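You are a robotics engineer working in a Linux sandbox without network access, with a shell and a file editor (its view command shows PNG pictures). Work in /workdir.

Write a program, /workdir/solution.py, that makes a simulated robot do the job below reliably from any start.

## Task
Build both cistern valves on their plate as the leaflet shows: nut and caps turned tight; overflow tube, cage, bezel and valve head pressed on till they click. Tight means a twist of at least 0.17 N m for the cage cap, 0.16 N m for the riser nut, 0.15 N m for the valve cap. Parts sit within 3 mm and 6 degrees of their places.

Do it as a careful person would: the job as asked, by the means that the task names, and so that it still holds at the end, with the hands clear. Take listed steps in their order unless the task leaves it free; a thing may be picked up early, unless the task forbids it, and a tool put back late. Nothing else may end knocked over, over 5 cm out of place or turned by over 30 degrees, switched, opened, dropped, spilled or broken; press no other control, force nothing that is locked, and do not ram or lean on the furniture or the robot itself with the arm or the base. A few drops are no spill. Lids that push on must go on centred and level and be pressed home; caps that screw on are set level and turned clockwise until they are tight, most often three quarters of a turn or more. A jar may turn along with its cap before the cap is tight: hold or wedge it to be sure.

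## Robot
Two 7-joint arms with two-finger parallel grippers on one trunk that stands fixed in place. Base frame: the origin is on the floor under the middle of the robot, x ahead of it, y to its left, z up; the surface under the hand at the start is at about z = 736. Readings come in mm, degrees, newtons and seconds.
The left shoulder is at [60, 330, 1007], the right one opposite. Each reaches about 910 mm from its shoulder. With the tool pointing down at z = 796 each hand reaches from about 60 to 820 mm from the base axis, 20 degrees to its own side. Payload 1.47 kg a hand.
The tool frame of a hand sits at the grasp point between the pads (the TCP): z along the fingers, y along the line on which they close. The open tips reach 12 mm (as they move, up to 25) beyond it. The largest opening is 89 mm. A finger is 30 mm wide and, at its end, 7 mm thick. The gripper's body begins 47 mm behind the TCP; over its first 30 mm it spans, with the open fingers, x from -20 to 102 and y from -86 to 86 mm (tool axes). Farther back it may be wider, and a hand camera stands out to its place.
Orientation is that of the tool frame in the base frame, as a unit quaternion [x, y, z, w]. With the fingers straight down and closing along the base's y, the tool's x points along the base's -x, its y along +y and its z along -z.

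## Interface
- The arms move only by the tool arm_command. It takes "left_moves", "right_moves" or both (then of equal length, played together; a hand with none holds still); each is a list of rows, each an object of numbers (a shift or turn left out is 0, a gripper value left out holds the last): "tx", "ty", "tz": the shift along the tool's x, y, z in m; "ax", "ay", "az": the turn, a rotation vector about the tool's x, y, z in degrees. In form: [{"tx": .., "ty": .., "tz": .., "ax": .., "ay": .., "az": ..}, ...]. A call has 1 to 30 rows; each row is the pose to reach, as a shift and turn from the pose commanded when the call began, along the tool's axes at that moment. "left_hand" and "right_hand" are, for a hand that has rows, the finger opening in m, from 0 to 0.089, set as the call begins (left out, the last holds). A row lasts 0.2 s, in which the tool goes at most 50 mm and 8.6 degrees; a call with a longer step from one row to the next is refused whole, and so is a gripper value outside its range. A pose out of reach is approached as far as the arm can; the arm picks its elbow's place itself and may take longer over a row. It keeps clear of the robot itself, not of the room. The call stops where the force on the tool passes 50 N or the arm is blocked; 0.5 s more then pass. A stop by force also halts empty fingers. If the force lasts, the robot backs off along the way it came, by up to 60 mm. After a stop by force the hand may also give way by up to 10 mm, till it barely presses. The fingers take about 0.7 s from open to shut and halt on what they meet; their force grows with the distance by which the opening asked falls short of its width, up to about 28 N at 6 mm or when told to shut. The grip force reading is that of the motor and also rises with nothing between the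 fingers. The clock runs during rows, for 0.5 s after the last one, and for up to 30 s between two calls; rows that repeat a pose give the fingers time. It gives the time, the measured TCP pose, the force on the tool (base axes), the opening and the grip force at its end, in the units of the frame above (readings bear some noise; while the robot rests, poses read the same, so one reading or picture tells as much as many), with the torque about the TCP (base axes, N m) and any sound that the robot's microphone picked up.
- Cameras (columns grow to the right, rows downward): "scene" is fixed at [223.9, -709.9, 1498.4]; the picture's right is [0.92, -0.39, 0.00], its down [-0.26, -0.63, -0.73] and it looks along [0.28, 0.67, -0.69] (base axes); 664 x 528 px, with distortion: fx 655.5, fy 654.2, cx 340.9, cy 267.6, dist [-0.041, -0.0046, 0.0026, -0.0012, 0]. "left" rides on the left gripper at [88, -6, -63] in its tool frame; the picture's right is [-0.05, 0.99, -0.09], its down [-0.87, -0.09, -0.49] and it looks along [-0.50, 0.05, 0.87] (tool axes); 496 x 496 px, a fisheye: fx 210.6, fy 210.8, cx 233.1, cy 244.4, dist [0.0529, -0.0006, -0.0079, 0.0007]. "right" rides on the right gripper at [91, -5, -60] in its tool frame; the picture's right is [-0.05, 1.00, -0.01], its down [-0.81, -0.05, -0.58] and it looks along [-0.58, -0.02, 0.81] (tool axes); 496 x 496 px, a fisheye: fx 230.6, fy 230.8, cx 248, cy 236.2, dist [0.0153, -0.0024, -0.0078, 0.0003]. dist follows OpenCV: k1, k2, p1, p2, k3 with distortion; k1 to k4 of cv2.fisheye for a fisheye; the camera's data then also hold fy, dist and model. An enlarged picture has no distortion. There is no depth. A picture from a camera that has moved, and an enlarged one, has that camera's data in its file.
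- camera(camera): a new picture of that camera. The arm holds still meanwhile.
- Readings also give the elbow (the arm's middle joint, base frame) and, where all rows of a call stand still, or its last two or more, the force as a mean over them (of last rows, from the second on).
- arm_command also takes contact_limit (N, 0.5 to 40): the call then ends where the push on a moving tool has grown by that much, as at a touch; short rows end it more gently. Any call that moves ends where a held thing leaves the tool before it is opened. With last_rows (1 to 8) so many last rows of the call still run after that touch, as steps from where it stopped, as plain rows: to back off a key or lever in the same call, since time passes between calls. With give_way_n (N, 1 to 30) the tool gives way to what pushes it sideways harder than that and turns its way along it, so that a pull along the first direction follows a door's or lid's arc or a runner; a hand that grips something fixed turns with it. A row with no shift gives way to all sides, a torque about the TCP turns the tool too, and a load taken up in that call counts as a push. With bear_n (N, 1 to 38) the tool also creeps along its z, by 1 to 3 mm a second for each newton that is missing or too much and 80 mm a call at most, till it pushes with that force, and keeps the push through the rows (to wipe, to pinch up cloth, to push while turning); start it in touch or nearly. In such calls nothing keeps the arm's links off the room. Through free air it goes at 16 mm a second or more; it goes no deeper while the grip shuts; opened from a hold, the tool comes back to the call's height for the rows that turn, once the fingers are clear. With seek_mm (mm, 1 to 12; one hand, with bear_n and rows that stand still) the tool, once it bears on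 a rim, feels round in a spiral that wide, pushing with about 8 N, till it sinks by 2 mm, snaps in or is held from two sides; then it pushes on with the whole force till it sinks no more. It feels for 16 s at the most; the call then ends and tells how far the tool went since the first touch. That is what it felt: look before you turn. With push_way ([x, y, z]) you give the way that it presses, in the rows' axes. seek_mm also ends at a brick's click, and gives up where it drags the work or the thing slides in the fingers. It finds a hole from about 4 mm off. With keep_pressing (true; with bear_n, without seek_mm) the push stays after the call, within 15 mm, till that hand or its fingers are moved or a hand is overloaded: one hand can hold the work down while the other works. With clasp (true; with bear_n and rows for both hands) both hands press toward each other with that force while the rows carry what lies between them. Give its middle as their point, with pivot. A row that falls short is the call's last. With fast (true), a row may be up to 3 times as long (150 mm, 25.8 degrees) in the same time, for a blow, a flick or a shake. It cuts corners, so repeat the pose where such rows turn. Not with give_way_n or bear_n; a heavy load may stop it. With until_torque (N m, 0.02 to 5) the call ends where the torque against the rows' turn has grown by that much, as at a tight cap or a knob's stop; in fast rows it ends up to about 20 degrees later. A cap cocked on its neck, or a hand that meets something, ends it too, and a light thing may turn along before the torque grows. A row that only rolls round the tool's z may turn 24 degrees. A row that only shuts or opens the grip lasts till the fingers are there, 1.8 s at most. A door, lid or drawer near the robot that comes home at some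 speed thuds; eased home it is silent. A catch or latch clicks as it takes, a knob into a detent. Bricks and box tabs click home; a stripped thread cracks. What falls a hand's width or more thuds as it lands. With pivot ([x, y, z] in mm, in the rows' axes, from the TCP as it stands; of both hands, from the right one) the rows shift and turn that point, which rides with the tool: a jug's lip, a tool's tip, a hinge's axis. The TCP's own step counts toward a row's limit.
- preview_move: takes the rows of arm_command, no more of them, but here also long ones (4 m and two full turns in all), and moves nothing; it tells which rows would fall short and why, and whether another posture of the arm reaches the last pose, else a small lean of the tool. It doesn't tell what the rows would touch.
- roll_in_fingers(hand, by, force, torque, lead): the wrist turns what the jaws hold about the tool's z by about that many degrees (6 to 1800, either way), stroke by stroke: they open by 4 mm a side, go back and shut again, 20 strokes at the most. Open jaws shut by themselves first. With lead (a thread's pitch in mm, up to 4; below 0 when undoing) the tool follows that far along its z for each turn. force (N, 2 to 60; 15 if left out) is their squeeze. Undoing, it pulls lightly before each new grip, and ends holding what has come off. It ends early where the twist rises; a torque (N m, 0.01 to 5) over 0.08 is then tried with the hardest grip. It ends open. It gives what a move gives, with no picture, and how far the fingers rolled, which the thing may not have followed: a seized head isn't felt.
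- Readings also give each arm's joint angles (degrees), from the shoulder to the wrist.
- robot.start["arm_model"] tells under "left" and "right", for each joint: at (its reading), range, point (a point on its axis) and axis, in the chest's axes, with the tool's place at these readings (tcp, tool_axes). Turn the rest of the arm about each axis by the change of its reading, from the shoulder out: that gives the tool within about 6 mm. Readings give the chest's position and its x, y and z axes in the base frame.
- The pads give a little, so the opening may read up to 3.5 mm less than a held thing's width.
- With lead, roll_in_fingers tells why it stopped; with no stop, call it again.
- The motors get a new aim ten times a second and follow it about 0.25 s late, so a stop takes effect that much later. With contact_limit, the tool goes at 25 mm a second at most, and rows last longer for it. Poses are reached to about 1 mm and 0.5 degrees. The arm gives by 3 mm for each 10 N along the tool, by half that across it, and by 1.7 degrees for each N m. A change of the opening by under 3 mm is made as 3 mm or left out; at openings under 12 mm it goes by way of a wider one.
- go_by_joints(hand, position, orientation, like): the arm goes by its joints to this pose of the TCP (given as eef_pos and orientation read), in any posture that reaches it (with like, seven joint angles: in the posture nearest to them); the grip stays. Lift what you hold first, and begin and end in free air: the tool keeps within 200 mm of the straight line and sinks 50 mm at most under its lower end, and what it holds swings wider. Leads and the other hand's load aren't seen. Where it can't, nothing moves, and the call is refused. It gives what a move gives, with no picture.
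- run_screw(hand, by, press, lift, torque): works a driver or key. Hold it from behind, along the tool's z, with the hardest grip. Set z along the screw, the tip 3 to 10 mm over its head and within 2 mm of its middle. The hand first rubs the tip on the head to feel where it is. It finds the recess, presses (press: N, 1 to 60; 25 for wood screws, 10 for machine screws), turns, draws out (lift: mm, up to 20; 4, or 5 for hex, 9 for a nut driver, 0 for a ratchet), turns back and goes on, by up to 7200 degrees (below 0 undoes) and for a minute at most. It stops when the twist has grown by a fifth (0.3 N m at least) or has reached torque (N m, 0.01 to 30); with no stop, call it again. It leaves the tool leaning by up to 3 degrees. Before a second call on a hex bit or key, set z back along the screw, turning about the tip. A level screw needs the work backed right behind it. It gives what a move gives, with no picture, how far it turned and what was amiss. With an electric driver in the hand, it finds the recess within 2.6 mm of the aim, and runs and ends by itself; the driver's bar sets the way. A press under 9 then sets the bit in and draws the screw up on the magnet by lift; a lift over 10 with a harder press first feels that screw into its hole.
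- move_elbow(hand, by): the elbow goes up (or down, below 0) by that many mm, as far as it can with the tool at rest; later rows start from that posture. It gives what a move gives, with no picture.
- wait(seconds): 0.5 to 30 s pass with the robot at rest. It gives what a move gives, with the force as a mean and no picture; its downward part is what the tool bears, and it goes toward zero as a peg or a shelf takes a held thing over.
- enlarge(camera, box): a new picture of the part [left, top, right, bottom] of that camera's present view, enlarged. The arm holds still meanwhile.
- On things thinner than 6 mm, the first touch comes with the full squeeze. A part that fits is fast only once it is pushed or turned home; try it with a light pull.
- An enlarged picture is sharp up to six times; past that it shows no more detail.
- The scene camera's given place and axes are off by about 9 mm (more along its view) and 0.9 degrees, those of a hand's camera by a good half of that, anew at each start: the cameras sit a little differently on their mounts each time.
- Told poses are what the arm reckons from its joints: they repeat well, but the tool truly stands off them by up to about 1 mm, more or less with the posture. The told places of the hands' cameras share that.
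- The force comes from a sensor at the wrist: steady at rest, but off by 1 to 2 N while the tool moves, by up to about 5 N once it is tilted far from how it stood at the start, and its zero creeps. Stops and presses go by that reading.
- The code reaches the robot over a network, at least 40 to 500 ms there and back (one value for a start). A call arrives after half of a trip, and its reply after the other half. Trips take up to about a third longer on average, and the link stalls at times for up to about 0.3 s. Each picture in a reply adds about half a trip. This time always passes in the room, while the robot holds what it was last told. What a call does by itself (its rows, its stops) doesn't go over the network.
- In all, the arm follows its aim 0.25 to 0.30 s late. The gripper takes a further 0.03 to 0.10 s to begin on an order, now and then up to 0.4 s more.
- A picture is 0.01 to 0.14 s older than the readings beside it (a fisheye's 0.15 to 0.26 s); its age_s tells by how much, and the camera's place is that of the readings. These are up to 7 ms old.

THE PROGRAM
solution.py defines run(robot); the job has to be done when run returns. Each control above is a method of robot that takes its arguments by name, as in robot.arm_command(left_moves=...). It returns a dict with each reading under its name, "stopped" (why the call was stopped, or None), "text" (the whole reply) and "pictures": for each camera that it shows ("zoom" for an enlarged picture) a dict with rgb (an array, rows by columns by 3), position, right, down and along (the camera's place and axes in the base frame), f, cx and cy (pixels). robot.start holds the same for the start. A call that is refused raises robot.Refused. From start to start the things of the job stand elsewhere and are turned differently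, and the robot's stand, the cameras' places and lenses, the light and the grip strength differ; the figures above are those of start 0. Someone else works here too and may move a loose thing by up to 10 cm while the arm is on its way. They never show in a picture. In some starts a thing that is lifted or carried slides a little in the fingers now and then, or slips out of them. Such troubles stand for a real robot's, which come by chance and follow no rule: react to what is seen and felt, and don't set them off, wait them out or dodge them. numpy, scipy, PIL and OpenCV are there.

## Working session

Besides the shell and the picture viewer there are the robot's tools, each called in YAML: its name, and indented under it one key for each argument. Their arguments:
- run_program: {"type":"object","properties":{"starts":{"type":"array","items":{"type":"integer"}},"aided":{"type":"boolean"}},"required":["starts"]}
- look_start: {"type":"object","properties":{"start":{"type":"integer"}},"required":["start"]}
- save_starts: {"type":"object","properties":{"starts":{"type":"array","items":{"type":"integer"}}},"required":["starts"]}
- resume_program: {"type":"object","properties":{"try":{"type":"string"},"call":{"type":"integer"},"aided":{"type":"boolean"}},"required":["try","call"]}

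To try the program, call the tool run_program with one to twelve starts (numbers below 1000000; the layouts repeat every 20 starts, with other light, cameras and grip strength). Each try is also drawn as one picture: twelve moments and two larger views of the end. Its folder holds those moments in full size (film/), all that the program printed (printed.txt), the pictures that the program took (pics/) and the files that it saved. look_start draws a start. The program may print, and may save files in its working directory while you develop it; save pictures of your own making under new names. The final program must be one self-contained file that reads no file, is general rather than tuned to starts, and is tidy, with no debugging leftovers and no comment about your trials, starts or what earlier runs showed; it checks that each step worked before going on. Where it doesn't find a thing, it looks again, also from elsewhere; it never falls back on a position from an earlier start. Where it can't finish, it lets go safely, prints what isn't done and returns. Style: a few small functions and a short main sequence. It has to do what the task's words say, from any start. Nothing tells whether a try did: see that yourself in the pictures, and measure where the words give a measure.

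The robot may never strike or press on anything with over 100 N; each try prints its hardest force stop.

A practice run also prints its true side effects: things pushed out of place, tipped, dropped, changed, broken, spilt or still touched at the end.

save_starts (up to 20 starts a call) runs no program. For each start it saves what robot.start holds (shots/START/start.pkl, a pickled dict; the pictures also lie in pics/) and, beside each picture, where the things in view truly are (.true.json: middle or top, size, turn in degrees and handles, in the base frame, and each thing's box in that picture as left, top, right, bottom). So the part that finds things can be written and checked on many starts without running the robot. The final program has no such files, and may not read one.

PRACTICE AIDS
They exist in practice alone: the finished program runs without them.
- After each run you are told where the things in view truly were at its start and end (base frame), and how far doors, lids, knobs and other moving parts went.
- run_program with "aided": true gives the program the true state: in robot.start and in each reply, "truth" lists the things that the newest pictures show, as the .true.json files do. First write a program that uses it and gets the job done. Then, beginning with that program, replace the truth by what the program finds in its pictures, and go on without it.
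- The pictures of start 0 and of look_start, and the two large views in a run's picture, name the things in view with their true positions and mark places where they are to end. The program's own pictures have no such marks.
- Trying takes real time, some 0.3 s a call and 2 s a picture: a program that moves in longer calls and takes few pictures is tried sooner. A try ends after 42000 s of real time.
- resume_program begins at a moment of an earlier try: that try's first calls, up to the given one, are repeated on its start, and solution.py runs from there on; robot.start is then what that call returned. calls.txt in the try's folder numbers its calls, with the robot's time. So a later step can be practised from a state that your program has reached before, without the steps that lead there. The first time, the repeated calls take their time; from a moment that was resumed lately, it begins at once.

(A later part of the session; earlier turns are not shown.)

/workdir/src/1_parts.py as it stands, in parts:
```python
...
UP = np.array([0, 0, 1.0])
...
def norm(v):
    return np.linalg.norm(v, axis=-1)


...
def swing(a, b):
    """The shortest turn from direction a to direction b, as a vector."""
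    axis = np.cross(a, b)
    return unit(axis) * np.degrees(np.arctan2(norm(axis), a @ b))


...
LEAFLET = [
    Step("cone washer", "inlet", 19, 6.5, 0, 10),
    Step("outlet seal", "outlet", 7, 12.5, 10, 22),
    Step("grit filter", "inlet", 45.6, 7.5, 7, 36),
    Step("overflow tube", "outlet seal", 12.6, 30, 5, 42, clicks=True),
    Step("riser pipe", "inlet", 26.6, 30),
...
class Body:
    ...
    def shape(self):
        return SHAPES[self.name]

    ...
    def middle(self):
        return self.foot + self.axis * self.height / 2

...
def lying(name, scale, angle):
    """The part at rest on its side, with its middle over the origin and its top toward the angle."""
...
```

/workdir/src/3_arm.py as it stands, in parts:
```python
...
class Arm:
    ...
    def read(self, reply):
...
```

```bash
cd /workdir && cat src/5_work.py src/6_hands.py
```

```text
# ---------------------------------------------------------------- getting about

LOOKOUTS = [(420, 140), (680, 140), (680, 440), (400, 440)]


def clear_heights(arm, bench, hands):
    """How high each pose has to be for the hand and its load to clear everything, also what is moved meanwhile."""
    points = bench.obstacles()
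    tree, loose = cKDTree(points), [(body.middle, body.skin[:, 2].max()) for body in bench.loose.values()]
    for hand in hands:
        floor = max([bench.level + 15] + [top for middle, top in loose if norm((middle - hand.at) * FLAT) < 230])
        while True:
            load = arm.held.moved(hand.at, hand.axes).skin if arm.held else hand.at[None]
            if min(hand.lowest - floor, load[:, 2].min() - floor, hand.gap(points), tree.query(load)[0].min() - 16) > 14:
                break
            hand = hand.moved(6 * UP)
        yield hand.at[2]


def travel(arm, bench, goal, stay_high=False):
    """Goes up, across and down to the goal; a part is carried slowly, and no higher than it has to be."""
    way = max(norm((goal.at - arm.hand.at) * FLAT), 3 * norm(arm.attitude(goal) - arm.attitude(arm.hand)))
    hands = arm.between(arm.hand, goal, np.linspace(0, 1, int(way / 20) + 2))
    hands[1:-1] = [hand.moved((min(arm.hand.at[2], goal.at[2]) - hand.at[2]) * UP) for hand in hands[1:-1]]
    heights, order = np.array(list(clear_heights(arm, bench, hands))), np.arange(len(hands))
    heights = (heights - 25 * bool(arm.held) * np.maximum(abs(order - order[:, None]) - 1, 0)).max(1)
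    hands = [hand.moved((height - hand.at[2]) * UP) for hand, height in zip(hands, heights)]
    if arm.follow(arm.path(*hands) if arm.held else arm.path(hands[0], hands[-1]), None if arm.held else goal.width):
        raise Trouble(f"the {arm.name} arm was stopped on its way")
    arm.untwist(bench.level + 380)
    arm.go(hands[-1] if stay_high else goal)


def make_way(arms, worker, bench):
    """Takes every arm but the working one out to its side."""
    for arm in arms:
        rest = Hand(np.array([420, 550 * arm.side, bench.level + 260]), pointing_down(30 * arm.side), OPEN)
        if arm is not worker and norm(arm.hand.at - rest.at) > 20:
            travel(arm, bench, rest)


def overview(arm, bench, x, y):
    axes = pointing_down(0, 22)
    travel(arm, bench, Hand(np.array([x, y, bench.level + 430]) - axes @ arm.eye, axes, OPEN))
    return arm.overview(bench.level)


# ---------------------------------------------------------------- getting ready

def find_seat(arm, bench):
    """The flush valve's seat, roughly."""
    for x, y in LOOKOUTS:
        view = overview(arm, bench, x, y * arm.side)
        places = grid(np.arange(-100, 301, 100) + x, np.arange(-250, 251, 100) + y * arm.side, [bench.level + PLATE_HEIGHT])
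        score, seat = max((search(Body("seat", place, UP, scale), [view], around(50, 0, 2))
                           for place in places for scale in (0.96, 1.02, 1.08)), key=first)
        if score > 0.52:
            return seat
    raise Trouble("the plate was not found")


def calibrate(arm, bench, outlet):
    """Views the seat's dark outlet from several poses, to learn how the camera sits and the kit's size."""
    arm.mount[:] = 0
    rows, sides = [], []
    roll = -1 if arm.attitude(arm.hand)[2] < 0 else 1
    for angle, *offset in ((80, 0, 0, 380), (80, 90, 60, 230), (80, -20, -70, 230), (0, 40, 0, 230),
                           (-80, -20, 70, 230), (-80, 90, -60, 230), (-80, 120, 0, 380)):
        axes = pointing_down(bearing(outlet.foot - arm.shoulder) + roll * angle)
        arm.go(Hand(outlet.foot + axes @ (np.array(offset) * [1, 1, -1] - arm.eye), axes, OPEN))
        view = arm.look(outlet, 25)
        ray = frame(outlet.foot - view.eye, view.axes[:, 0])
        seen = search(outlet, [view], around(20, 0, 1.5))[1]
        match, seen = fit(search(seen, [view], around(3, 11) * [1, 1, 5] @ ray.T)[1], [view], (20, 20, 20))
        if match > 0.74:
            way, weigh = seen.foot - view.eye, (ray * [1, 1, 0.3]).T
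            rows.append(weigh @ np.c_[view.axes, np.radians(np.cross(view.axes.T, way)).T, way, -np.eye(3, 2)])
            sides.append(weigh @ (outlet.foot - seen.foot))
    if len(rows) < 5:
        raise Trouble(f"the {arm.name} camera does not show the seat clearly")
    found = np.linalg.lstsq(np.vstack(rows), np.concatenate(sides), rcond=None)[0]
    print('  resid',abs(np.vstack(rows)@found-np.concatenate(sides)).max())
    arm.mount[:] = found[:6]
    return replace(outlet, foot=outlet.foot + np.r_[found[7:], 0], scale=outlet.scale * (1 + found[6]))


def find_inlet(arm, outlet):
    guess = Body("inlet", outlet.foot + 124.6 * outlet.scale * heading(-90), UP, outlet.scale)
    view = arm.look(guess, 70)
    match, inlet = fit(search(guess, [view], around(70, 0, 2))[1], [view], (3, 3, 0))
    if match < 0.3:
        raise Trouble("the inlet was not found")
    arm.white = view.tint(np.linspace(inlet.foot, outlet.foot, 30)[10:16])
    return inlet


def feel_table(arm, bench):
    """Touches the table at a free spot, to tie the arm's heights to those that its camera sees."""
    room = cKDTree(bench.obstacles()[:, :2]).query(bench.spots[:, :2])[0]
    spot = bench.spots[np.argmax(np.minimum(room, 75) - 0.1 * norm(bench.spots[:, :2] - [480, 300 * arm.side]))]
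    hand = Hand(spot + fingertip(0) * UP, pointing_down(bearing(spot - arm.shoulder)), 0)
    travel(arm, bench, hand.moved(70 * UP))
    rise = arm.touch(hand, 26)
    arm.datum -= rise
    arm.aim, arm.hand = arm.aim.moved(-rise), arm.hand.moved(-rise)


def get_ready(arms, bench):
    """Finds the plate, calibrates both cameras on it and looks the whole table over."""
    make_way(arms, arms[0], bench)
    outlet = replace(find_seat(arms[0], bench), name="outlet")
    views, scales = [], []
    for arm in arms:
        make_way(arms, arm, bench)
        outlet = calibrate(arm, bench, outlet)
        bench.fitted = {"outlet": outlet, "seat": replace(outlet, name="seat"), "inlet": find_inlet(arm, outlet)}
        bench.level, bench.scale = outlet.foot[2] - PLATE_HEIGHT * outlet.scale, outlet.scale
        views += [overview(arm, bench, x, y * arm.side) for x, y in LOOKOUTS]
    bench.take_stock(views, [step.name for step in LEAFLET])
    for arm in arms:
        make_way(arms, arm, bench)
        feel_table(arm, bench)


def look_for(arms, bench, name, near):
    """Looks the table over for a part that isn't where it was, beginning near its last place."""
    if name in bench.loose:
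        bench.misses.append(bench.loose.pop(name))
    else:
        bench.fallen.add(name)
    places = [(arm, x, y * arm.side) for arm in arms for x, y in LOOKOUTS]
    views = []
    for arm, x, y in sorted(places, key=lambda place: norm(near[:2] - place[1:] - [60, 0])):
        make_way(arms, arm, bench)
        views.append(overview(arm, bench, x, y))
        if len(views) % 2 == 0:
            bench.take_stock(views, [name], 0.33 if len(views) < len(places) else 0.12)
        if name in bench.loose:
            return
    raise Trouble(f"the {name} is nowhere to be seen")


# ---------------------------------------------------------------- choosing poses

def effort(arm, hand, points):
    """How awkward a pose is, for the arm's limits and for nearby things; infinite if it won't do."""
    slack, roll = min(arm.slack(hand), arm.slack(hand.moved(40 * UP)), arm.leeway(hand)), arm.attitude(hand)[2]
    if slack < 2 or abs(roll) > 145 or arm.bend(hand) < 20:
        return np.inf
    gap = min(hand.gap(points), hand.back(25).gap(points))
    return 120 / gap + 40 / slack + (roll / 90) ** 2 if gap > 0.5 else np.inf


def nearest(arms, body):
    return min(arms, key=lambda arm: norm(arm.shoulder - body.foot))


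def easiest(arm, hands, points, across=np.zeros(3)):
    """The least awkward of the poses, if it can be with the fingers closing across the given line."""
    cost, hand = min(((effort(arm, hand, points) + 8 * abs(hand.axes[:, 1] @ across), hand) for hand in hands), key=first)
    if cost == np.inf:
        raise Trouble(f"no room for the {arm.name} hand")
    return hand


def carried(hand, body, goal, angle=0):
    """Where the hand is once the body in it is at the goal, turned by the angle about the vertical."""
    rotation = turn(angle * UP) @ turn(swing(body.axis, goal.axis))
    return hand.moved(goal.middle - rotation @ body.middle, rotation)


def best_carry(arm, hand, body, goal, points):
    """The least awkward way to have the body at the goal: (effort, hand)."""
    hands = [carried(hand, body, goal, angle) for angle in range(0, 360, 15)]
    return min(((effort(arm, hand.opened(10), points), hand) for hand in hands), key=first)


def grip_on(body, depth, angle, lean=0, shift=(0, 0, 0)):
    """The hand with its fingers on the body and their tips that far from its top or upper end, then shifted."""
    end = body.reversed if body.axis[2] < -0.9 else body
    axes = frame(end.axis, UP + [0.01, 0, 0]) @ pointing_down(angle, lean)
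    tips = end.top - depth * end.axis + axes @ shift
    heights = np.linspace(0, body.shape.height, 100)
    x, _, z = ((body.foot + np.outer(heights * body.scale, body.axis) - tips) @ axes).T
    between = heights[(abs(x) < 15) & (z < 0)]
    width = 2 * body.scale * body.shape.radius_between(*between[[0, -1]]) if len(between) > 2 else 0
    return Hand(tips, axes, width).back(fingertip(width))


def grips(body, hold):
    """Ways to take a part: (cost, the fingers' lean against its axis, the hand with its fingers on it)."""
    if body.standing:
        depth, bite, sides = (hold * body.scale if body.upright else body.height - 2), 0, (0, -7, 7)
        leans = (0, 10, 20, 30, 38, -15, -25) if body.upright else (45, 59)
    else:
        depth, bite, sides = min(body.height / 2, 35), 10, (0,)
        leans = (-45, -37, -30, -55, -75, -90, -105, -120, 60, 75, 90, 105, 120, 135)
    floor = body.skin[:, 2].min() + 2
    for angle, lean, side in itertools.product(range(0, 360, 10), leans, sides):
        hand = grip_on(body, depth, angle, lean, (-side, 0, bite))
        short = max(0, floor - hand.lowest) / max(0.5, -hand.axes[2, 2])
        if hand.axes[2, 2] < -0.5 and short < (depth - 3 if body.standing else bite):
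            yield short + 2 * abs(side), lean, grip_on(body, depth, angle, lean, (-side, 0, bite - short))


def next_rest(hand, body):
    """How a part held like this is best left at the origin: upright or about to fall so, else on its side."""
    across, upright = unit(hand.axes[:, 1] * FLAT), Body(body.name, np.zeros(3), UP, body.scale)
    goals = itertools.chain((upright.spun(tilt * across).lowered_to(0) for tilt in (0, 15, -15, 30, -30, 45, -45)
                             if abs(tilt) < 48 * body.radius / body.height),
                            (lying(body.name, body.scale, bearing(across) + angle) for angle in (90, -90)))
    for goal in goals:
        pose = carried(hand, body, goal)
        if pose.lowest > -1 and pose.axes[2, 2] < -0.48:
            return goal
    return body.moved(-body.middle).lowered_to(0)


def choose_grip(arms, bench, step):
    """The arm, its hand's pose and how much wider to open it, to get the part home with the fewest changes of grip."""
    body, home = bench.loose[step.name], bench.home(step)
    points = bench.obstacles(step.name)
    points = points[norm(points - body.middle) < 350]
    over = Hand(home.foot + (entry(bench, home) + body.height) * UP, pointing_down(0), 0)
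    options = []
    for cost, lean, hand in grips(body, step.hold):
        if not body.upright:
            cost += 10 * hand.axes[2, 2] + 30 * abs(hand.axes[2, 1]) + norm(swing(next_rest(hand, body).axis, UP))
        for arm, (room, extra) in itertools.product(arms, ((22, 0), (14, 2), (7, 12)) * bool(hand.width)):
            if body.upright and (lean or arm.slack(over) < 12):
                extra += 80 + abs(lean)
            options.append((cost + extra + effort(arm, hand.opened(room), points), arm, hand, room))
    cost, *choice = min(options, key=first, default=[np.inf])
    if cost == np.inf:
        raise Trouble(f"no way to take the {step.name}")
    return choice


def entry(bench, home):
    """How far above its home a part is clear of everything on its valve."""
    return max(other.top[2] for other in bench.stack(home)) - home.foot[2]


# ---------------------------------------------------------------- handling

def two_views(arm, bench, body, hover):
    """Pictures of a body from the hover pose, where the arm then is, and from straight above it."""
    travel(arm, bench, hover.moved((body.middle - hover.at - hover.axes @ arm.eye) * FLAT), stay_high=True)
    above = arm.look(body)
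    travel(arm, bench, hover)
    return [arm.look(body), above]


def measure(arm, bench, body, hover):
    """Where exactly a loose part is, and after a fall which way round."""
    views, shifts = two_views(arm, bench, body, hover), around(9, 0 if body.standing else 6)
    poses = slopes(body) + slopes(body.reversed) * (body.name in bench.fallen)
    match, seen = max((locate(pose, views, shifts, (2, 2, 2), leeway(body)[1]) for pose in poses),
                      key=lambda found: found[0] + 0.06 * found[1].upright)
    print('  measure',body.name,arm.name,'%.2f col %.1f'%(match,views[0].off_colour(seen)),(seen.foot-body.foot)@frame(UP,views[0].axes[:,0]))
    if match < 0.35 or views[0].off_colour(seen) > 5 or fit(seen, views[:1], (0, 0, 0))[0] < 0.25:
        raise Trouble(f"the {body.name} is not where it was")
    return seen


def close_on(arm, body, width):
    """Shuts the fingers on a part; on rubber only so far that it keeps its shape."""
    squeeze = RUBBER.get(body.name, 0)
    for tries in range(8):
        arm.grip(width - squeeze if squeeze else 0)
        print('  close',body.name,'%.1f %.1f'%(width,arm.hand.width-width))
        if not squeeze or abs(width - arm.hand.width - squeeze) < 0.3 * squeeze + tries / 8:
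            break
        arm.grip(width + 4)
    if abs(width - arm.hand.width - 0.8 * max(squeeze, 1)) > 3.3:
        raise Trouble(f"the fingers missed the {body.name}")
    arm.holds(body)
    flat = max(0, 1 - (arm.hand.width + 0.7) / width) * (squeeze > 0)
    arm.held = replace(arm.held, foot=arm.held.foot * [1, 0, 1], axis=unit(arm.held.axis * [1, 0, 1]), squash=(0, flat, 0))


def pick(arm, bench, body, hand, room):
    """Takes a loose part, unless it turns out to lie the other way round; tells whether it did."""
    away = 25 + (body.skin[:, 2].max() - hand.lowest if body.standing else 35)
    bench.loose[body.name] = seen = measure(arm, bench, body, hand.opened(room).back(away))
    if seen.axis @ body.axis < 0.9:
        return False
    hand = carried(hand, body, seen)
    low = replace(hand, width=2 * body.radius).opened(room)
    low = low.moved((seen.foot[2] - low.lowest) * UP)
    if body.upright and body.top[2] < bench.level + 50 and low.gap(bench.obstacles(body.name)) > 3:
        arm.go(hand.back(away), width=low.width)
        rise = arm.touch(low, 6)
        seen = seen.moved(rise)
        print('  TOUCH',body.name,arm.name,'%.2f'%rise[2],'table %.2f'%(seen.foot[2]-bench.level))
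        arm.go(hand.moved(rise))
    else:
        arm.go(hand.back(away - 15))
        arm.centre_on(seen.middle)
        arm.feel(arm.aim.back(15 - away), 4, 3)
    arm.centre_on(seen.middle)
    close_on(arm, seen, hand.width)
    del bench.loose[body.name]
    arm.go(arm.aim.moved(30 * UP))
    check_load(arm)
    return True


def sees_load(arm):
    """Measures how the part sits in the fingers; tells whether it is there."""
    view = arm.look(arm.load)
    view.riders = [arm.hand]
    match, seen = locate(arm.load, [view], around(0, 10, 0.5), (1, 0.7, 0.7), 1)
    print('  LOAD',seen.name,arm.name,'%.2f'%match,(seen.foot-arm.load.foot)@frame(UP,view.axes[:,0]))
    if match > 0.35:
        arm.holds(seen)
    return match > 0.35


def check_load(arm):
    if not sees_load(arm):
        raise Trouble(f"the {arm.held.name} has slipped")


def release(arm, rise):
    body, arm.held = replace(arm.load, squash=(0, 0, 0)), None
    arm.grip(arm.hand.width + 9 + RUBBER.get(body.name, 0))
    arm.go(arm.aim.back(rise))
    return body


def choose_spot(arm, bench, helper):
    """The hand's pose that leaves its part on the table where the helper can take it."""
    body, points = arm.load, bench.obstacles()
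    tree, rest = cKDTree(points[:, :2]), next_rest(arm.hand, body)
    far = sum(np.maximum(0, abs(norm((bench.spots - a.shoulder) * FLAT) - 520) - 90) for a in (arm, helper))
    room = np.minimum(tree.query(bench.spots[:, :2])[0], 110)
    best = np.inf, None
    for count, spot in enumerate(bench.spots[np.argsort(far - room + 0.05 * norm(bench.spots - body.middle))]):
        near = points[norm(points - spot) < 400]
        for angle in range(0, 360, 20):
            hand = carried(arm.hand, body, rest.moved(spot), angle)
            cost, goal = effort(arm, hand.opened(10), near), arm.held.moved(hand.at, hand.axes)
            if cost < best[0]:
                ways = [(0, -37)] if rest.axis[2] < 0.6 else [(way, 0) for way in range(0, 360, 60)]
                cost += min(effort(helper, grip_on(goal, goal.height / 3, *way).opened(14), near) for way in ways)
                best = min(best, (cost + 200 / max(0.1, tree.query(goal.skin[:, :2])[0].min() - 8), hand), key=first)
        if best[0] < 8 + count / 2:
            return best[1]
    raise Trouble(f"no room to set the {body.name} down")


def set_down(arm, bench, helper):
    hand = choose_spot(arm, bench, helper)
    hand = hand.moved(max(0, bench.level - hand.lowest) * UP)
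    travel(arm, bench, hand.moved(14 * UP))
    arm.feel(hand.moved(-8 * UP), 3, 1)
    body = release(arm, 75)
    if body.axis[2] > 0.6:
        body = replace(body, axis=UP).lowered_to(bench.level)
    bench.loose[body.name] = body


def fetch(arms, bench, step):
    """Gets the part into the fingers of an arm that can fit it, upright and taken from above."""
    for _ in range(5):
        arm, hand, room = choose_grip(arms, bench, step)
        make_way(arms, arm, bench)
        if pick(arm, bench, bench.loose[step.name], hand, room):
            home = bench.home(step)
            if arm.held.axis[2] < -0.99 and approach(arm, bench, home)[0] < np.inf:
                return arm
            set_down(arm, bench, nearest(arms, home))
    raise Trouble(f"the {step.name} could not be brought to its valve")


def approach(arm, bench, home):
    """The hand's pose with the part at home, by a way that the arm can go: (effort, hand)."""
    cost, hand = best_carry(arm, arm.hand, arm.load, home, bench.beside(home))
    return cost if arm.slack(hand.moved((entry(bench, home) + 20) * UP)) > 0 else np.inf, hand
```

```bash
cd /workdir && cat src/7_fit.py src/8_main.py; cat dev/m_a.py dev/hooks.py dev/gr.py
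```

```text
# ---------------------------------------------------------------- fitting

def lower(arm, hand, end, *careful):
    """Feels down to a height above the hand's pose; tells if it touched.

    Near the careful heights it goes step by step, steering out the arm's wavering and yielding to side forces.
    """
    rest = arm.force
    while (height := arm.aim.at[2] - hand.at[2]) > end + 0.1:
        goal = max([end] + [min(z + 2.5, height - 0.9) for z in careful if height > z - 3.5])
        push = (arm.force - rest) * FLAT
        give = unit(push) * np.clip(0.4 * norm(push) - 0.25, 0, 0.6)
        hand = hand.moved(give)
        steer = give + 0.7 * (hand.at - arm.hand.at) * FLAT
        if arm.feel(arm.aim.moved(steer + (goal - height) * UP), 3, 3) or arm.force[2] > rest[2] + 2.5:
            return True
    return False


def lowest_way(bench, body, hand, wanted):
    """How near the hand can come to the wanted height above its pose without meeting the body's valve."""
    stack = np.vstack([other.skin for other in bench.stack(body)])
    return next((z for z in np.arange(wanted, 100, 0.5) if hand.moved(z * UP).gap(stack) > 0.5), 100)


def put_on(arm, bench, step):
    """Centres the held part over its post and pushes it down as far as the hand can go."""
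    home, post = bench.home(step), bench.fitted[step.post]
    rise = entry(bench, home)
    hover = approach(arm, bench, home)[1].moved((rise + 20) * UP)
    views = two_views(arm, bench, post, hover)
    match, seen = locate(post, views, around(4), (2, 2, 2), 0.4 * (post.height > 80), bench.stack(post))
    print('  measure',post.name,arm.name,'%.2f'%match,(seen.foot-post.foot)@frame(UP,views[0].axes[:,0]))
    check_load(arm)
    if match < 0.33:
        raise Trouble(f"the {post.name} cannot be made out")
    bench.recentre(seen)
    home, post = bench.home(step), bench.fitted[step.post]
    hand = carried(arm.hand, arm.load, home)
    is_washer = step.name == "cone washer"  # which drags on the inlet while it is squeezed
    low = lowest_way(bench, home, hand, rise - 12 if is_washer else -4)
    arm.go(hand.moved((rise + 4.5) * UP))
    mouth = post.top[2] - home.foot[2] - step.neck * bench.scale
    while lower(arm, hand, low, rise, mouth, step.rest):
        height = arm.hand.at[2] - hand.at[2]
        if is_washer or height < step.rest + np.clip((mouth - step.rest) / 2, 2.5, 7):
            arm.press(min(step.push, 28), hand.at[2] + low)
            break
        if height < low + 3:
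            break
        if not arm.seek():
            raise Trouble(f"the {step.name} does not go on")
        hand = hand.moved((arm.aim.at - hand.at) * FLAT)
    print(' put_on',step.name,arm.load.foot-home.foot,'low',low,'rise %.1f'%rise)
    release(arm, 30 + step.hold)
    if is_washer:
        push_on_top(arm, bench, step, home.moved(rise * UP))


def inspect(arm, bench, step):
    """Where on its valve the part now sits."""
    home, post = bench.home(step), bench.fitted[step.post]
    home = home.moved((home.middle - post.top)[2] * post.axis * FLAT)
    rise = entry(bench, home) + 2
    view = arm.look(home.moved(rise / 2 * UP), 6 + rise / 3)
    match, seen = locate(home, [view], np.outer(np.arange(-3, rise, 0.5), post.axis), (1, 1, 3), 2, bench.stack(home))
    print(' after %.2f col %.1f'%(match,view.off_colour(seen, bench.stack(home))),seen.foot-home.foot,arm.name,step.name)
    if match - 0.03 * view.off_colour(seen, bench.stack(home)) ** 2 < 0.33:
        raise Trouble(f"the {step.name} is not on its valve")
    return replace(home, foot=home.foot * FLAT + seen.foot * UP)


def push_on_top(arm, bench, step, body):
    """Presses a part down with the fingertips on its rim, crosswise to how they were, which levels a cocked one."""
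    rim = body.scale * body.shape.corner[body.shape.corner[:, 1] == body.shape.height, 0].min()
    width, points = 2 * rim + (-3 if step.clicks else 2.5), bench.beside(body)
    hands = [Hand(body.top, pointing_down(angle), width).back(fingertip(width)) for angle in range(0, 360, 15)]
    hand = easiest(arm, hands, points, arm.hand.axes[:, 1])
    low = lowest_way(bench, body, hand, bench.home(step).foot[2] - body.foot[2] - 4)
    travel(arm, bench, hand.moved(10 * UP))
    if lower(arm, hand, low, 0, low + 4):
        arm.press(step.push + 4, hand.at[2] + low)
    arm.go(hand.moved((40 + max(0, entry(bench, body) - body.height)) * UP))
    arm.grip(2 * body.radius + 10)


def push_cage(arm, bench):
    """Presses the cage down by its sides, when its top is covered."""
    cage = bench.fitted["valve cage"]
    hands = [grip_on(cage, 0.5 * cage.height, angle, 55, (0, 0, 12)).opened(14) for angle in range(0, 360, 10)]
    hand = easiest(arm, hands, bench.obstacles(cage.name))
    travel(arm, bench, hand.back(50))
    arm.feel(hand, 4, 4)
    arm.take_hold(cage.middle, hand.width - 14)
    arm.press(36, hand.at[2] - 7)
    arm.grip(hand.width)
    arm.go(hand.back(50))


def steady(arms, bench, cap):
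    """Grips the valve head from the side, as the riser would turn with the cap; gives the arm that does."""
    head = bench.fitted["valve head"]
    arm = min(arms, key=lambda arm: arm.side * (bench.fitted["seat"].foot - head.foot)[1])
    hands = [grip_on(head, 0.9 * head.height, -angle * arm.side, 90, (0, 0, 7)).opened(16) for angle in (70, 80, 90)]
    hand = easiest(arm, hands, bench.beside(cap))
    make_way(arms, arm, bench)
    travel(arm, bench, hand.back(45))
    match, seen = locate(head, [arm.look(head)], around(4) @ hand.axes.T, (1, 0.1, 1), 0, [cap, *bench.stack(head)])
    print(' steady',match,seen.foot-head.foot,arm.reply[arm.name+'_joint angles'])
    if match < 0.3 or arm.feel(hand.moved((seen.foot - head.foot) * [1, 1, 0.5]), 5, 4):
        raise Trouble("the valve head cannot be held")
    arm.take_hold(seen.middle, hand.width - 16)
    return arm


def strokes(arms, bench, step):
    """The longest easy clockwise stroke on a cap or nut: (arm, the hand's first pose, degrees)."""
    body, points, options = bench.home(step), bench.obstacles(step.name), []
    points = points[norm(points - body.middle) < 350]
    for arm, lean in itertools.product(arms, (0, 30, 35, 40)):
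        depth = body.height - 9 if lean else step.hold * body.scale - 1
        hands = [grip_on(body, depth, angle, lean) for angle in range(360, 0, -10)]
        costs = np.array(2 * [effort(arm, hand.opened(10), points) for hand in hands])
        options += [(costs[i:i + n + 1].max() / 2 + 600 / n + lean / 2 + 80 * (lean > 0), arm, hands[i], 10 * n)
                    for i in range(36) for n in range(3, 19)]
    cost, *choice = min(options, key=first)
    if cost == np.inf:
        raise Trouble(f"no way to turn the {body.name}")
    return choice


def turned(hand, centre, start, end):
    """Poses that turn the hand clockwise, between two angles, down the thread through the centre."""
    angles = np.linspace(start, end, int(abs(end - start) / 8.2) + 2)[1:]
    return [hand.moved(-centre).moved(centre - PITCH * angle / 360 * UP, turn(-angle * UP)) for angle in angles]


def dry_stroke(arm, start, centre, stroke):
    """Turns the open hand through the stroke and back; gives how its readings drift with the angle."""
    angles, readings = np.linspace(0, stroke, stroke // 25 + 2), [arm.wrench(centre)]
    for begin, end in zip(angles, angles[1:]):
        arm.follow(turned(start, centre, begin, end))
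        readings.append(arm.wrench(centre))
    arm.follow(turned(start, centre, stroke, 0) + [start])
    return make_interp_spline(angles, readings - readings[0], 1)


def wind(arm, centre, stroke, torque, rest, drift):
    """Turns what the fingers hold through a stroke, or until the twist is well past the torque: (degrees, whether so).

    The hand bears down and shifts with any side force, which could lever the valve out of its snap fit.
    """
    done = firm = slow = 0
    felt, clicks = arm.wrench(centre) - rest, arm.clicks
    while done < stroke and firm < 10 and arm.clicks == clicks:
        shift = 0.2 * (felt[:3] - 8 * UP)
        hand, centre = arm.aim.moved(shift), centre + shift
        stopped = arm.follow(turned(hand, centre, 0, 2 if slow else min(24, stroke - done)), until_torque=0.13 + slow / 5)
        done += wrap(bearing(hand.axes[:, 1]) - bearing(arm.aim.axes[:, 1])) + 1e-3
        felt = arm.wrench(centre) - rest - drift(done)
        firm += (felt[3] > torque + 0.05) + 10 * (felt[3] > torque + 0.2)
        slow = 5 if stopped else max(slow - 1, felt[3] > torque - 0.05)
        print(' %.0f:%.2f(%.0f,%.0f)'%(done,felt[3],norm(felt[:2]),felt[2]),end='')
    print()
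    return done, firm >= 10


def screw(arms, bench, step, body):
    """Turns a cap or nut down, stroke by stroke, until it is tight."""
    arm, last, stroke = strokes(arms, bench, step)
    print(' strokes',arm.name,arm.attitude(last),stroke)
    make_way(arms, arm, bench)
    start, clicks = last.opened(10).moved(body.foot - bench.home(step).foot), arm.clicks
    travel(arm, bench, start.moved(20 * UP))
    arm.feel(start, 3, 4)
    centre = locate(body, [arm.look(body)], around(3), (1.5, 1, 1), 0, bench.stack(body))[1].middle
    start = start.moved((centre - body.middle) * FLAT)
    drift = dry_stroke(arm, start, centre, stroke)
    for _ in range(3000 // stroke + 2):
        rest = arm.wrench(centre)
        centre = arm.take_hold(centre, last.width)
        done, tight = wind(arm, centre, stroke, step.torque, rest, drift)
        arm.follow([replace(arm.aim, at=arm.hand.at)])
        arm.grip(start.width)
        if arm.clicks < clicks:
            raise Trouble("a snap fit came loose")
        if tight:
            return arm.go(arm.aim.moved(40 * UP))
        start = start.moved(-min(PITCH * done / 360, start.at[2] - last.at[2]) * UP)
        arm.follow(turned(start, centre, done, 0) + [start])
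    raise Trouble(f"the {step.name} does not get tight")


def tighten(arms, bench, step, body):
    """Screws a cap or nut tight, with the other hand's help where it takes that."""
    if step.post != "valve head":
        return screw(arms, bench, step, body)
    holder = steady(arms, bench, body)
    bench.hands = [holder.hand]
    try:
        return screw([arm for arm in arms if arm is not holder], bench, step, body)
    finally:
        bench.hands = []
        holder.grip(holder.hand.width + 16)
        holder.go(holder.aim.back(120))


# ---------------------------------------------------------------- the job

def visit(arms, bench, step):
    """Brings a hand over the part's place, unless one is there; gives its arm."""
    home = bench.home(step)
    for arm in arms:
        if norm((arm.hand.at - home.foot) * FLAT) < 25 and arm.hand.axes[2, 2] < -0.99 and arm.hand.width > 2 * home.radius:
            return arm
    arm = nearest(arms, home)
    place = home.foot + (max(entry(bench, home), home.height + step.rest) + 50) * UP
    hands = [Hand(place, pointing_down(angle), 2 * home.radius + 10) for angle in range(0, 360, 15)]
    make_way(arms, arm, bench)
    travel(arm, bench, easiest(arm, hands, bench.beside(home)))
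    return arm


def make_click(arms, bench, step, suspects):
    """Presses on the suspects in turn while a click is missing, be it unheard or undone by a pop."""
    for suspect in suspects:
        if sum(arm.clicks for arm in arms) >= bench.clicks + step.clicks:
            return
        arm = visit(arms, bench, step)
        if suspect.name == "valve cage" and suspect is not step:
            push_cage(arm, bench)
        else:
            push_on_top(arm, bench, suspect, bench.home(suspect).moved(suspect.rest * UP))


def settle(arms, bench, step):
    """Sees how the part sits on its valve, and presses or turns it home."""
    home = bench.home(step)
    below = [other for other in LEAFLET if other.clicks and other.name in [body.name for body in bench.stack(home)]]
    body = inspect(visit(arms, bench, step), bench, step)
    if body.foot[2] < home.foot[2] + step.rest + 5:
        make_click(arms, bench, step, [step] * step.clicks + (below[1:] or below))
    if step.torque and body.foot[2] < home.foot[2] + step.rest + 5:
        tighten(arms, bench, step, body)
    elif not step.clicks and body.foot[2] > home.foot[2] + 2.5:
        push_on_top(visit(arms, bench, step), bench, step, body)
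    elif body.foot[2] < home.foot[2] + 2.5:
        return body
    return inspect(visit(arms, bench, step), bench, step)


def free_hands(arms, bench):
    """Opens the hands; one that carries a part sets it down first."""
    for arm in arms:
        if arm.gripping and not arm.held:
            arm.grip(arm.hand.width + 16)
        elif arm.held and (sees_load(arm) or arm.gripping):
            set_down(arm, bench, arm)
        arm.held = None


def find_again(arms, bench, step):
    """After a mishap, looks for the part on its valve and on the table."""
    home, taken = bench.home(step), step.name not in bench.loose
    last = bench.loose.get(step.name) or arms[0].load or arms[1].load or home
    free_hands(arms, bench)
    if taken and step.name in bench.loose:
        return
    with suppress(Trouble):
        if norm((last.foot - home.foot) * FLAT) < 25 and inspect(visit(arms, bench, step), bench, step):
            bench.loose.pop(step.name, None)
            return
    look_for(arms, bench, step.name, last.middle)


def install(arms, bench, step):
    """Gets one part from the table to its place, with several tries."""
    for tries in range(7):
        try:
            if tries:
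                find_again(arms, bench, step)
            if step.name in bench.loose:
                put_on(fetch(arms, bench, step), bench, step)
            body, home = settle(arms, bench, step), bench.home(step)
            if body.foot[2] < home.foot[2] + 5:
                bench.fitted[step.name], bench.clicks = home, sum(arm.clicks for arm in arms)
                return
            print(f"The {step.name} sits too high.")
            if not step.torque or body.foot[2] > home.foot[2] + step.rest + 5:
                bench.loose[step.name] = body
                put_on(fetch(arms, bench, step), bench, step)
        except (Trouble, arms[0].robot.Refused) as trouble:
            print(f"At the {step.name}: {trouble}.")
    raise Trouble(f"the {step.name} could not be fitted")


def run(robot):
    arms, bench = [Arm(robot, "left"), Arm(robot, "right")], Bench()
    try:
        get_ready(arms, bench)
        for step in LEAFLET:
            install(arms, bench, step)
    except (Trouble, robot.Refused) as trouble:
        print(f"Stopped: {trouble}. Not fitted:", ", ".join(s.name for s in LEAFLET if s.name not in bench.fitted))
    with suppress(Trouble, robot.Refused):
        free_hands(arms, bench)
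        make_way(arms, None, bench)
STATE=None; N=19
def run(robot):
    arms=None
    try:
        robot,arms,bench=begin(robot,STATE)
        for step in LEAFLET[:N]:
            if step.name in bench.fitted: continue
            save(robot,arms,bench,step.name)
            install(arms,bench,step)
        save(robot,arms,bench,'end')
    except Exception:
        traceback.print_exc(file=sys.stdout)
    try:
        free_hands(arms,bench); make_way(arms,None,bench)
    except Exception:
        traceback.print_exc(file=sys.stdout)
    print(' '*4000)

# ======================= dev hooks
import pickle, time, traceback, io, sys
np.set_printoptions(precision=2,suppress=True,linewidth=200)
class Spy:
    def __init__(s,robot,n=0): s.r=robot; s.start=robot.start; s.Refused=robot.Refused; s.n=n; s.clock=0; s.loud=s.quiet=False
    def __getattr__(s,name):
        f=getattr(s.r,name)
        def call(**kw):
            r=f(**kw); s.n+=1; s.clock=r.get('clock',s.clock); s.last=r
            if name=='go_by_joints': print('  #%d untwist'%s.n,kw['hand'],r[kw['hand']+'_joint angles'],r['stopped'])
            if 'out of reach' in r.get('text',''): print('  #%d'%s.n,[l[:5]+l[57:] for l in r['text'].split('\n') if 'out of reach' in l],r['left_joint angles' if 'left_moves' in kw else 'right_joint angles'])
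            if name in('arm_command','roll_in_fingers','wait') and (r['stopped'] or r.get('heard') or not s.quiet and not any(f.name in('screw','release') for f in traceback.extract_stack())):
                a=kw.get('hand') or ('left' if 'left_moves' in kw else 'right' if 'right_moves' in kw else s.a); s.a=a
                o={k:(round(v,4) if isinstance(v,float) else v) for k,v in kw.items() if not k.endswith('_moves') and k not in('pivot','push_way')}
                extra={k:v for k,v in r.items() if not k.startswith(('left','right','chest','stopped')) and k not in('text','pictures','clock','truth','stops so far')}
                if extra or s.loud or (o and 'contact_limit' not in o and len(kw.get(a+'_moves',[]))<2) or r['stopped'] or 'sound' in r['text']:
                    extra={k:v for k,v in r.items() if not k.startswith(('left','right','chest')) and k not in('text','pictures','clock','truth','stops so far') and not k.startswith('stopped')}
                    print(f'  #{s.n} {s.clock:.0f}s',name[:4],a[0],o,len(kw.get(a+'_moves',[])),r[a+'_eef_pos'],'F',r[a+'_force'],'M',r[a+'_moment'],'w',r[a+'_grip_width'],r[a+'_grip_force'],(r['stopped'] or '')[:75],extra or '')
            return r
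        return call
class Rec:
    def append(s,o):
        with open('rec.seq','ab') as h: Pk(h).dump(o)
REC=Rec(); CLS={c.__name__:c for c in (Body,Hand,View,Bench,Step)}
class Pk(pickle.Pickler):
    def persistent_id(s,o): return o.__name__ if isinstance(o,type) and o.__name__ in CLS else None
class Unpk(pickle.Unpickler):
    def persistent_load(s,n): return CLS[n]
def dump(o,f):
    with open(f,'wb') as h: Pk(h).dump(o)
def undump(f): return Unpk(open(f,'rb')).load()
def bs(b): return f'{b.name} {b.foot} ax{np.degrees(b.axis[:2]) if b.upright else b.axis} s{b.scale:.3f}'
def wrapf(owner,name,after):
    g=owner if isinstance(owner,dict) else None
    f=g[name] if g else getattr(owner,name)
    def w(*a,**k):
        r=f(*a,**k); after(r,*a,**k); return r
    if g: g[name]=w
    else: setattr(owner,name,w)
def _enl(v,arm,*a):
    v.n=arm.robot.n; REC.append(('view',v.n,replace(v,image=cv2.imencode('.png',arm.robot.last['pictures']['zoom']['rgb'])[1]),arm.name,arm.robot.last.get('truth')))
def _ov(v,arm,level): v.n=-arm.robot.n; REC.append(('mosaic',v.n,level))
def _fit(r,body,views,*a,**k):
    if all(v.n>0 for v in views):
        REC.append(('fit',[v.n for v in views],body,r,a,k))
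        if sys._getframe(2).f_code.co_name not in('locate','measure'): print('  fit',[v.n for v in views],f'{r[0]:.2f}',bs(r[1]))
def _stock(r,bench,views,*a,**k):
    REC.append(('stock',[v.n for v in views],dict(bench.__dict__,loose=dict(bench.loose),fitted=dict(bench.fitted))))
    print('stock',len(bench.loose),'level %.1f scale %.3f'%(bench.level,bench.scale),'; '.join(f'{b.name} {b.middle.round()}' for b in bench.loose.values()))
def hook():
    G=globals()
    wrapf(Arm,'enlarge',_enl); wrapf(Arm,'overview',_ov); wrapf(G,'fit',_fit); wrapf(Bench,'take_stock',_stock)
    _p=Arm.press
    def press(arm,*a):
        z=[]; f=arm.follow
        def fo(*a,**k):
            r=f(*a,**k); z.append('%.1f:%.0f(%.0f)%s'%(arm.hand.at[2],arm.force[2],norm(arm.force[:2]),arm.reply.get('heard',''))); return r
        arm.follow=fo; p=arm.hand.at
        try: return _p(arm,*a)
        finally: del arm.follow; print('  press #%d'%arm.robot.n,np.array(a),' '.join(z),'drift',(arm.hand.at-p)[:2])
    Arm.press=press
    _l=lower
    def low(arm,hand,*a):
        z=[]; f=arm.follow; F=arm.force
        def fo(*a,**k):
            r=f(*a,**k); e=arm.hand.at-hand.at; z.append('%.1f<%.1f>%.0f(%.0f)'%(e[2],norm(e[:2]),(arm.force-F)[2],norm((arm.force-F)[:2]))); return r
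        arm.follow=fo
        try: return _l(arm,hand,*a)
        finally: del arm.follow; print('  lower #%d'%arm.robot.n,np.array(a),' '.join(z).replace('-0(','0(').replace('0(0)',''),'end',((arm.hand.at-hand.at)@hand.axes)[:2])
    G['lower']=low
    wrapf(G,'locate',lambda r,b,vs,*a:(REC.append(('locate',[v.n for v in vs],b,r,a)),print('  fit loc',[v.n for v in vs],'%.2f'%r[0],bs(r[1]),r[1].foot-b.foot)))
    wrapf(G,'calibrate',lambda r,arm,*a:print('cal',arm.name,arm.mount,bs(r)))
    wrapf(G,'inspect',lambda r,arm,bench,step:tru(arm.robot,bench,step.name))
    wrapf(G,'choose_spot',lambda r,arm,*a:print(' spot',r.at,arm.attitude(r)))
    wrapf(Arm,'seek',lambda r,arm:print('  seek',r,arm.hand.at))
    wrapf(G,'feel_table',lambda r,arm,b:print('datum',arm.name,arm.datum,arm.hand.at))
    wrapf(G,'choose_grip',lambda r,arms,*a:print(' grip',r[0].name,r[1].at,r[0].attitude(r[1]),'w %.1f'%r[1].width,r[2]))
    wrapf(G,'sees_load',lambda r,arm,*a:print('  held',arm.held.foot,np.degrees(arm.held.axis[:2]),[((arm.load.middle-x['centre']).round(1).tolist(),x.get('tilt')) for x in arm.robot.last.get('truth') or [] if x['name']==arm.held.name],'q',arm.reply[arm.name+'_joint angles']))
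def save(robot,arms,bench,tag):
    dump((robot.n,[{k:v for k,v in a.__dict__.items() if k not in('robot','reply')} for a in arms],bench),f'state{robot.n}.pkl')
    print(f'== {tag} at call {robot.n}, {robot.clock:.0f}s',flush=True)
def begin(robot,state=None):
    hook(); robot=Spy(robot)
    if state is None:
        arms,bench=[Arm(robot,'left'),Arm(robot,'right')],Bench(); get_ready(arms,bench)
    else:
        robot.n,ds,bench=undump(state); arms=[]; bench.hands=[]; bench.__dict__={**Bench().__dict__,**bench.__dict__}
        r=robot.start if 'left_eef_pos' in robot.start and 'right_eef_pos' in robot.start else None
        if r is None: robot.a='left'; r=robot.wait(seconds=.5)
        for d in ds:
            a=Arm.__new__(Arm); a.__dict__.update(d); a.robot=robot; a.clicks=0; a.read(r); arms.append(a)
    return robot,arms,bench

def tru(robot,bench,name):
    for x in robot.last.get('truth') or []:
        if x['name']==name: print(' TRUE',name,x['centre'],'yaw',x.get('yaw'),'tilt',x.get('tilt'),'levels',(np.array(x['foot_top_z'])-bench.level)/bench.scale-10)
exec(open('/workdir/dev/rec.py').read())
def state(f):
    n,ds,b=undump(f); arms=[]
    for d in ds:
        a=Arm.__new__(Arm); a.__dict__.update(d); a.reply={a.name+'_joint angles':[0,0,0,90,0,80,1]}; arms.append(a)
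    return arms,b
def chain(arms,b,step):
    out=[]
    for i in range(5):
        t0=time.time()
        try: arm,hand,room=choose_grip(arms,b,step)
        except Trouble as e: return out+[str(e)]
        body=b.loose.pop(step.name); arm.hand=arm.aim=hand; arm.holds(body); home=b.home(step)
        out.append('%s lean%.0f room%d w%.0f'%(arm.name[0],norm(arm.attitude(hand)[:2]),room,hand.width))
        if arm.held.axis[2]<-.99 and approach(arm,b,home)[0]<np.inf: arm.held=None; return out+['OK']
        try: arm.hand=choose_spot(arm,b,nearest(arms,home))
        except Trouble as e: return out+[str(e)]
        body=arm.load; arm.held=None; out[-1]+=' >tilt%.0f lean%.0f %.0fs'%(norm(swing(body.axis,UP)),norm(arm.attitude(arm.hand)[:2]),time.time()-t0)
        b.loose[step.name]=replace(body,axis=UP).lowered_to(b.level) if body.axis[2]>.6 else body
    return out+['FAIL']
if __name__=='__main__':
  for step in LEAFLET:
    if step.name in('half flush float','full flush float','ring button','float spacer'): continue
    for k in(2,1):
        arms,b=state('/workdir/runs/054_start5/state1681.pkl'); b.loose={}
        for s in LEAFLET[LEAFLET.index(step):]: b.fitted.pop(s.name,None)
        b.loose[step.name]=rests(step.name,b.scale,True)[k+(k-1)*20].moved(np.array([480,250,b.level]))
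        print(step.name,'lying' if k==2 else 'inv',' | '.join(chain(arms,b,step)),flush=True)
```

```bash
cd /workdir && cat dev/sub.py dev/rec.py | head -70; cat > /tmp/t.py <<'E'
exec(open('/workdir/dev/rec.py').read().replace("__name__=='__main__'","False"))
for s in LEAFLET:
    b=lying(s.name,1,0); print(s.name,'%.0f'%norm(swing(b.axis,UP)),b.middle.round(1),b.shape.radius,b.shape.height)
E
python /tmp/t.py
```

```text
def sub(f,a,b):
    import glob
    f=glob.glob(f'/workdir/src/{f}*')[0] if not '/' in f else '/workdir/'+f
    s=open(f).read(); assert s.count(a)==1,(f,a,s.count(a)); open(f,'w').write(s.replace(a,b))
# usage: python dev/rec.py RUN first last [size] [cols]
exec(open('/workdir/dev/off0.py').read())
exec(open('/workdir/dev/hooks.py').read())
def load(run):
    f=glob.glob(f'/workdir/runs/{run}/rec.*')[0]; V={}; R=[]
    if f.endswith('pkl'): R=undump(f)
    else:
        h=open(f,'rb')
        while h.peek(1): R.append(Unpk(h).load())
    for r in R:
        if r[0]=='view': V[r[1]]=r
    def view(n):
        v=V[n][2]; w=replace(v,image=cv2.GaussianBlur(cv2.imdecode(v.image,1).astype('f'),(0,0),.8),directions=None); w.n=n; w.arm=V[n][3]; return w
    return R,view
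if __name__=='__main__' and len(sys.argv)>3:
    R,view=load(sys.argv[1]); a,b=int(sys.argv[2]),int(sys.argv[3]); size=int(sys.argv[4]) if len(sys.argv)>4 else 300
    best={}
    for r in R:
        if r[0]=='fit':
            for n in r[1]:
                k=(n,r[2].name)
                if a<=n<=b and (k not in best or r[3][0]>best[k][3][0]+.04): best[k]=r
    ims=[show(view(n),[r[3][1]],size=size,others=(r[4][2] if len(r[4])>2 else ()),text=f'{n} {nm} {r[3][0]:.2f}') for (n,nm),r in sorted(best.items())]
    cv2.imwrite('/tmp/r.png',tile(ims,int(sys.argv[5]) if len(sys.argv)>5 else 4))
cone washer 121 [ 0.   0.  13.2] 14.4 7.55
outlet seal 135 [ 0.   0.  16.1] 27.75 17.1
grit filter 77 [0.  0.  7.5] 8.05 20.8
overflow tube 94 [ 0.   0.  16.7] 18.3 103.9
riser pipe 92 [ 0.   0.  13.6] 14.8 90.0
half flush float 90 [ 0.   0.  21.2] 21.15 25.0
riser nut 90 [ 0.   0.  19.6] 19.55 22.7
float spacer 90 [ 0.   0.  17.3] 17.3 17.1
float stop 45 [ 0.   0.  15.8] 16.5 13.3
full flush float 45 [ 0.   0.  20.4] 21.15 17.1
fill float 90 [ 0.  0. 26.] 25.95 40.0
valve cage 102 [ 0.  0. 33.] 35.6 117.3
valve head 81 [ 0.   0.  17.9] 18.2 28.7
cage cap 142 [ 0.   0.  17.2] 24.95 23.95
diaphragm 127 [0.  0.  9.5] 14.45 15.2
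button bezel 63 [ 0.  0. 22.] 23.75 28.7
valve cap 135 [ 0.   0.  20.7] 21.95 17.1
ring button 90 [ 0.   0.  19.2] 19.2 22.8
centre button 90 [ 0.   0.  10.6] 10.55 26.3
```

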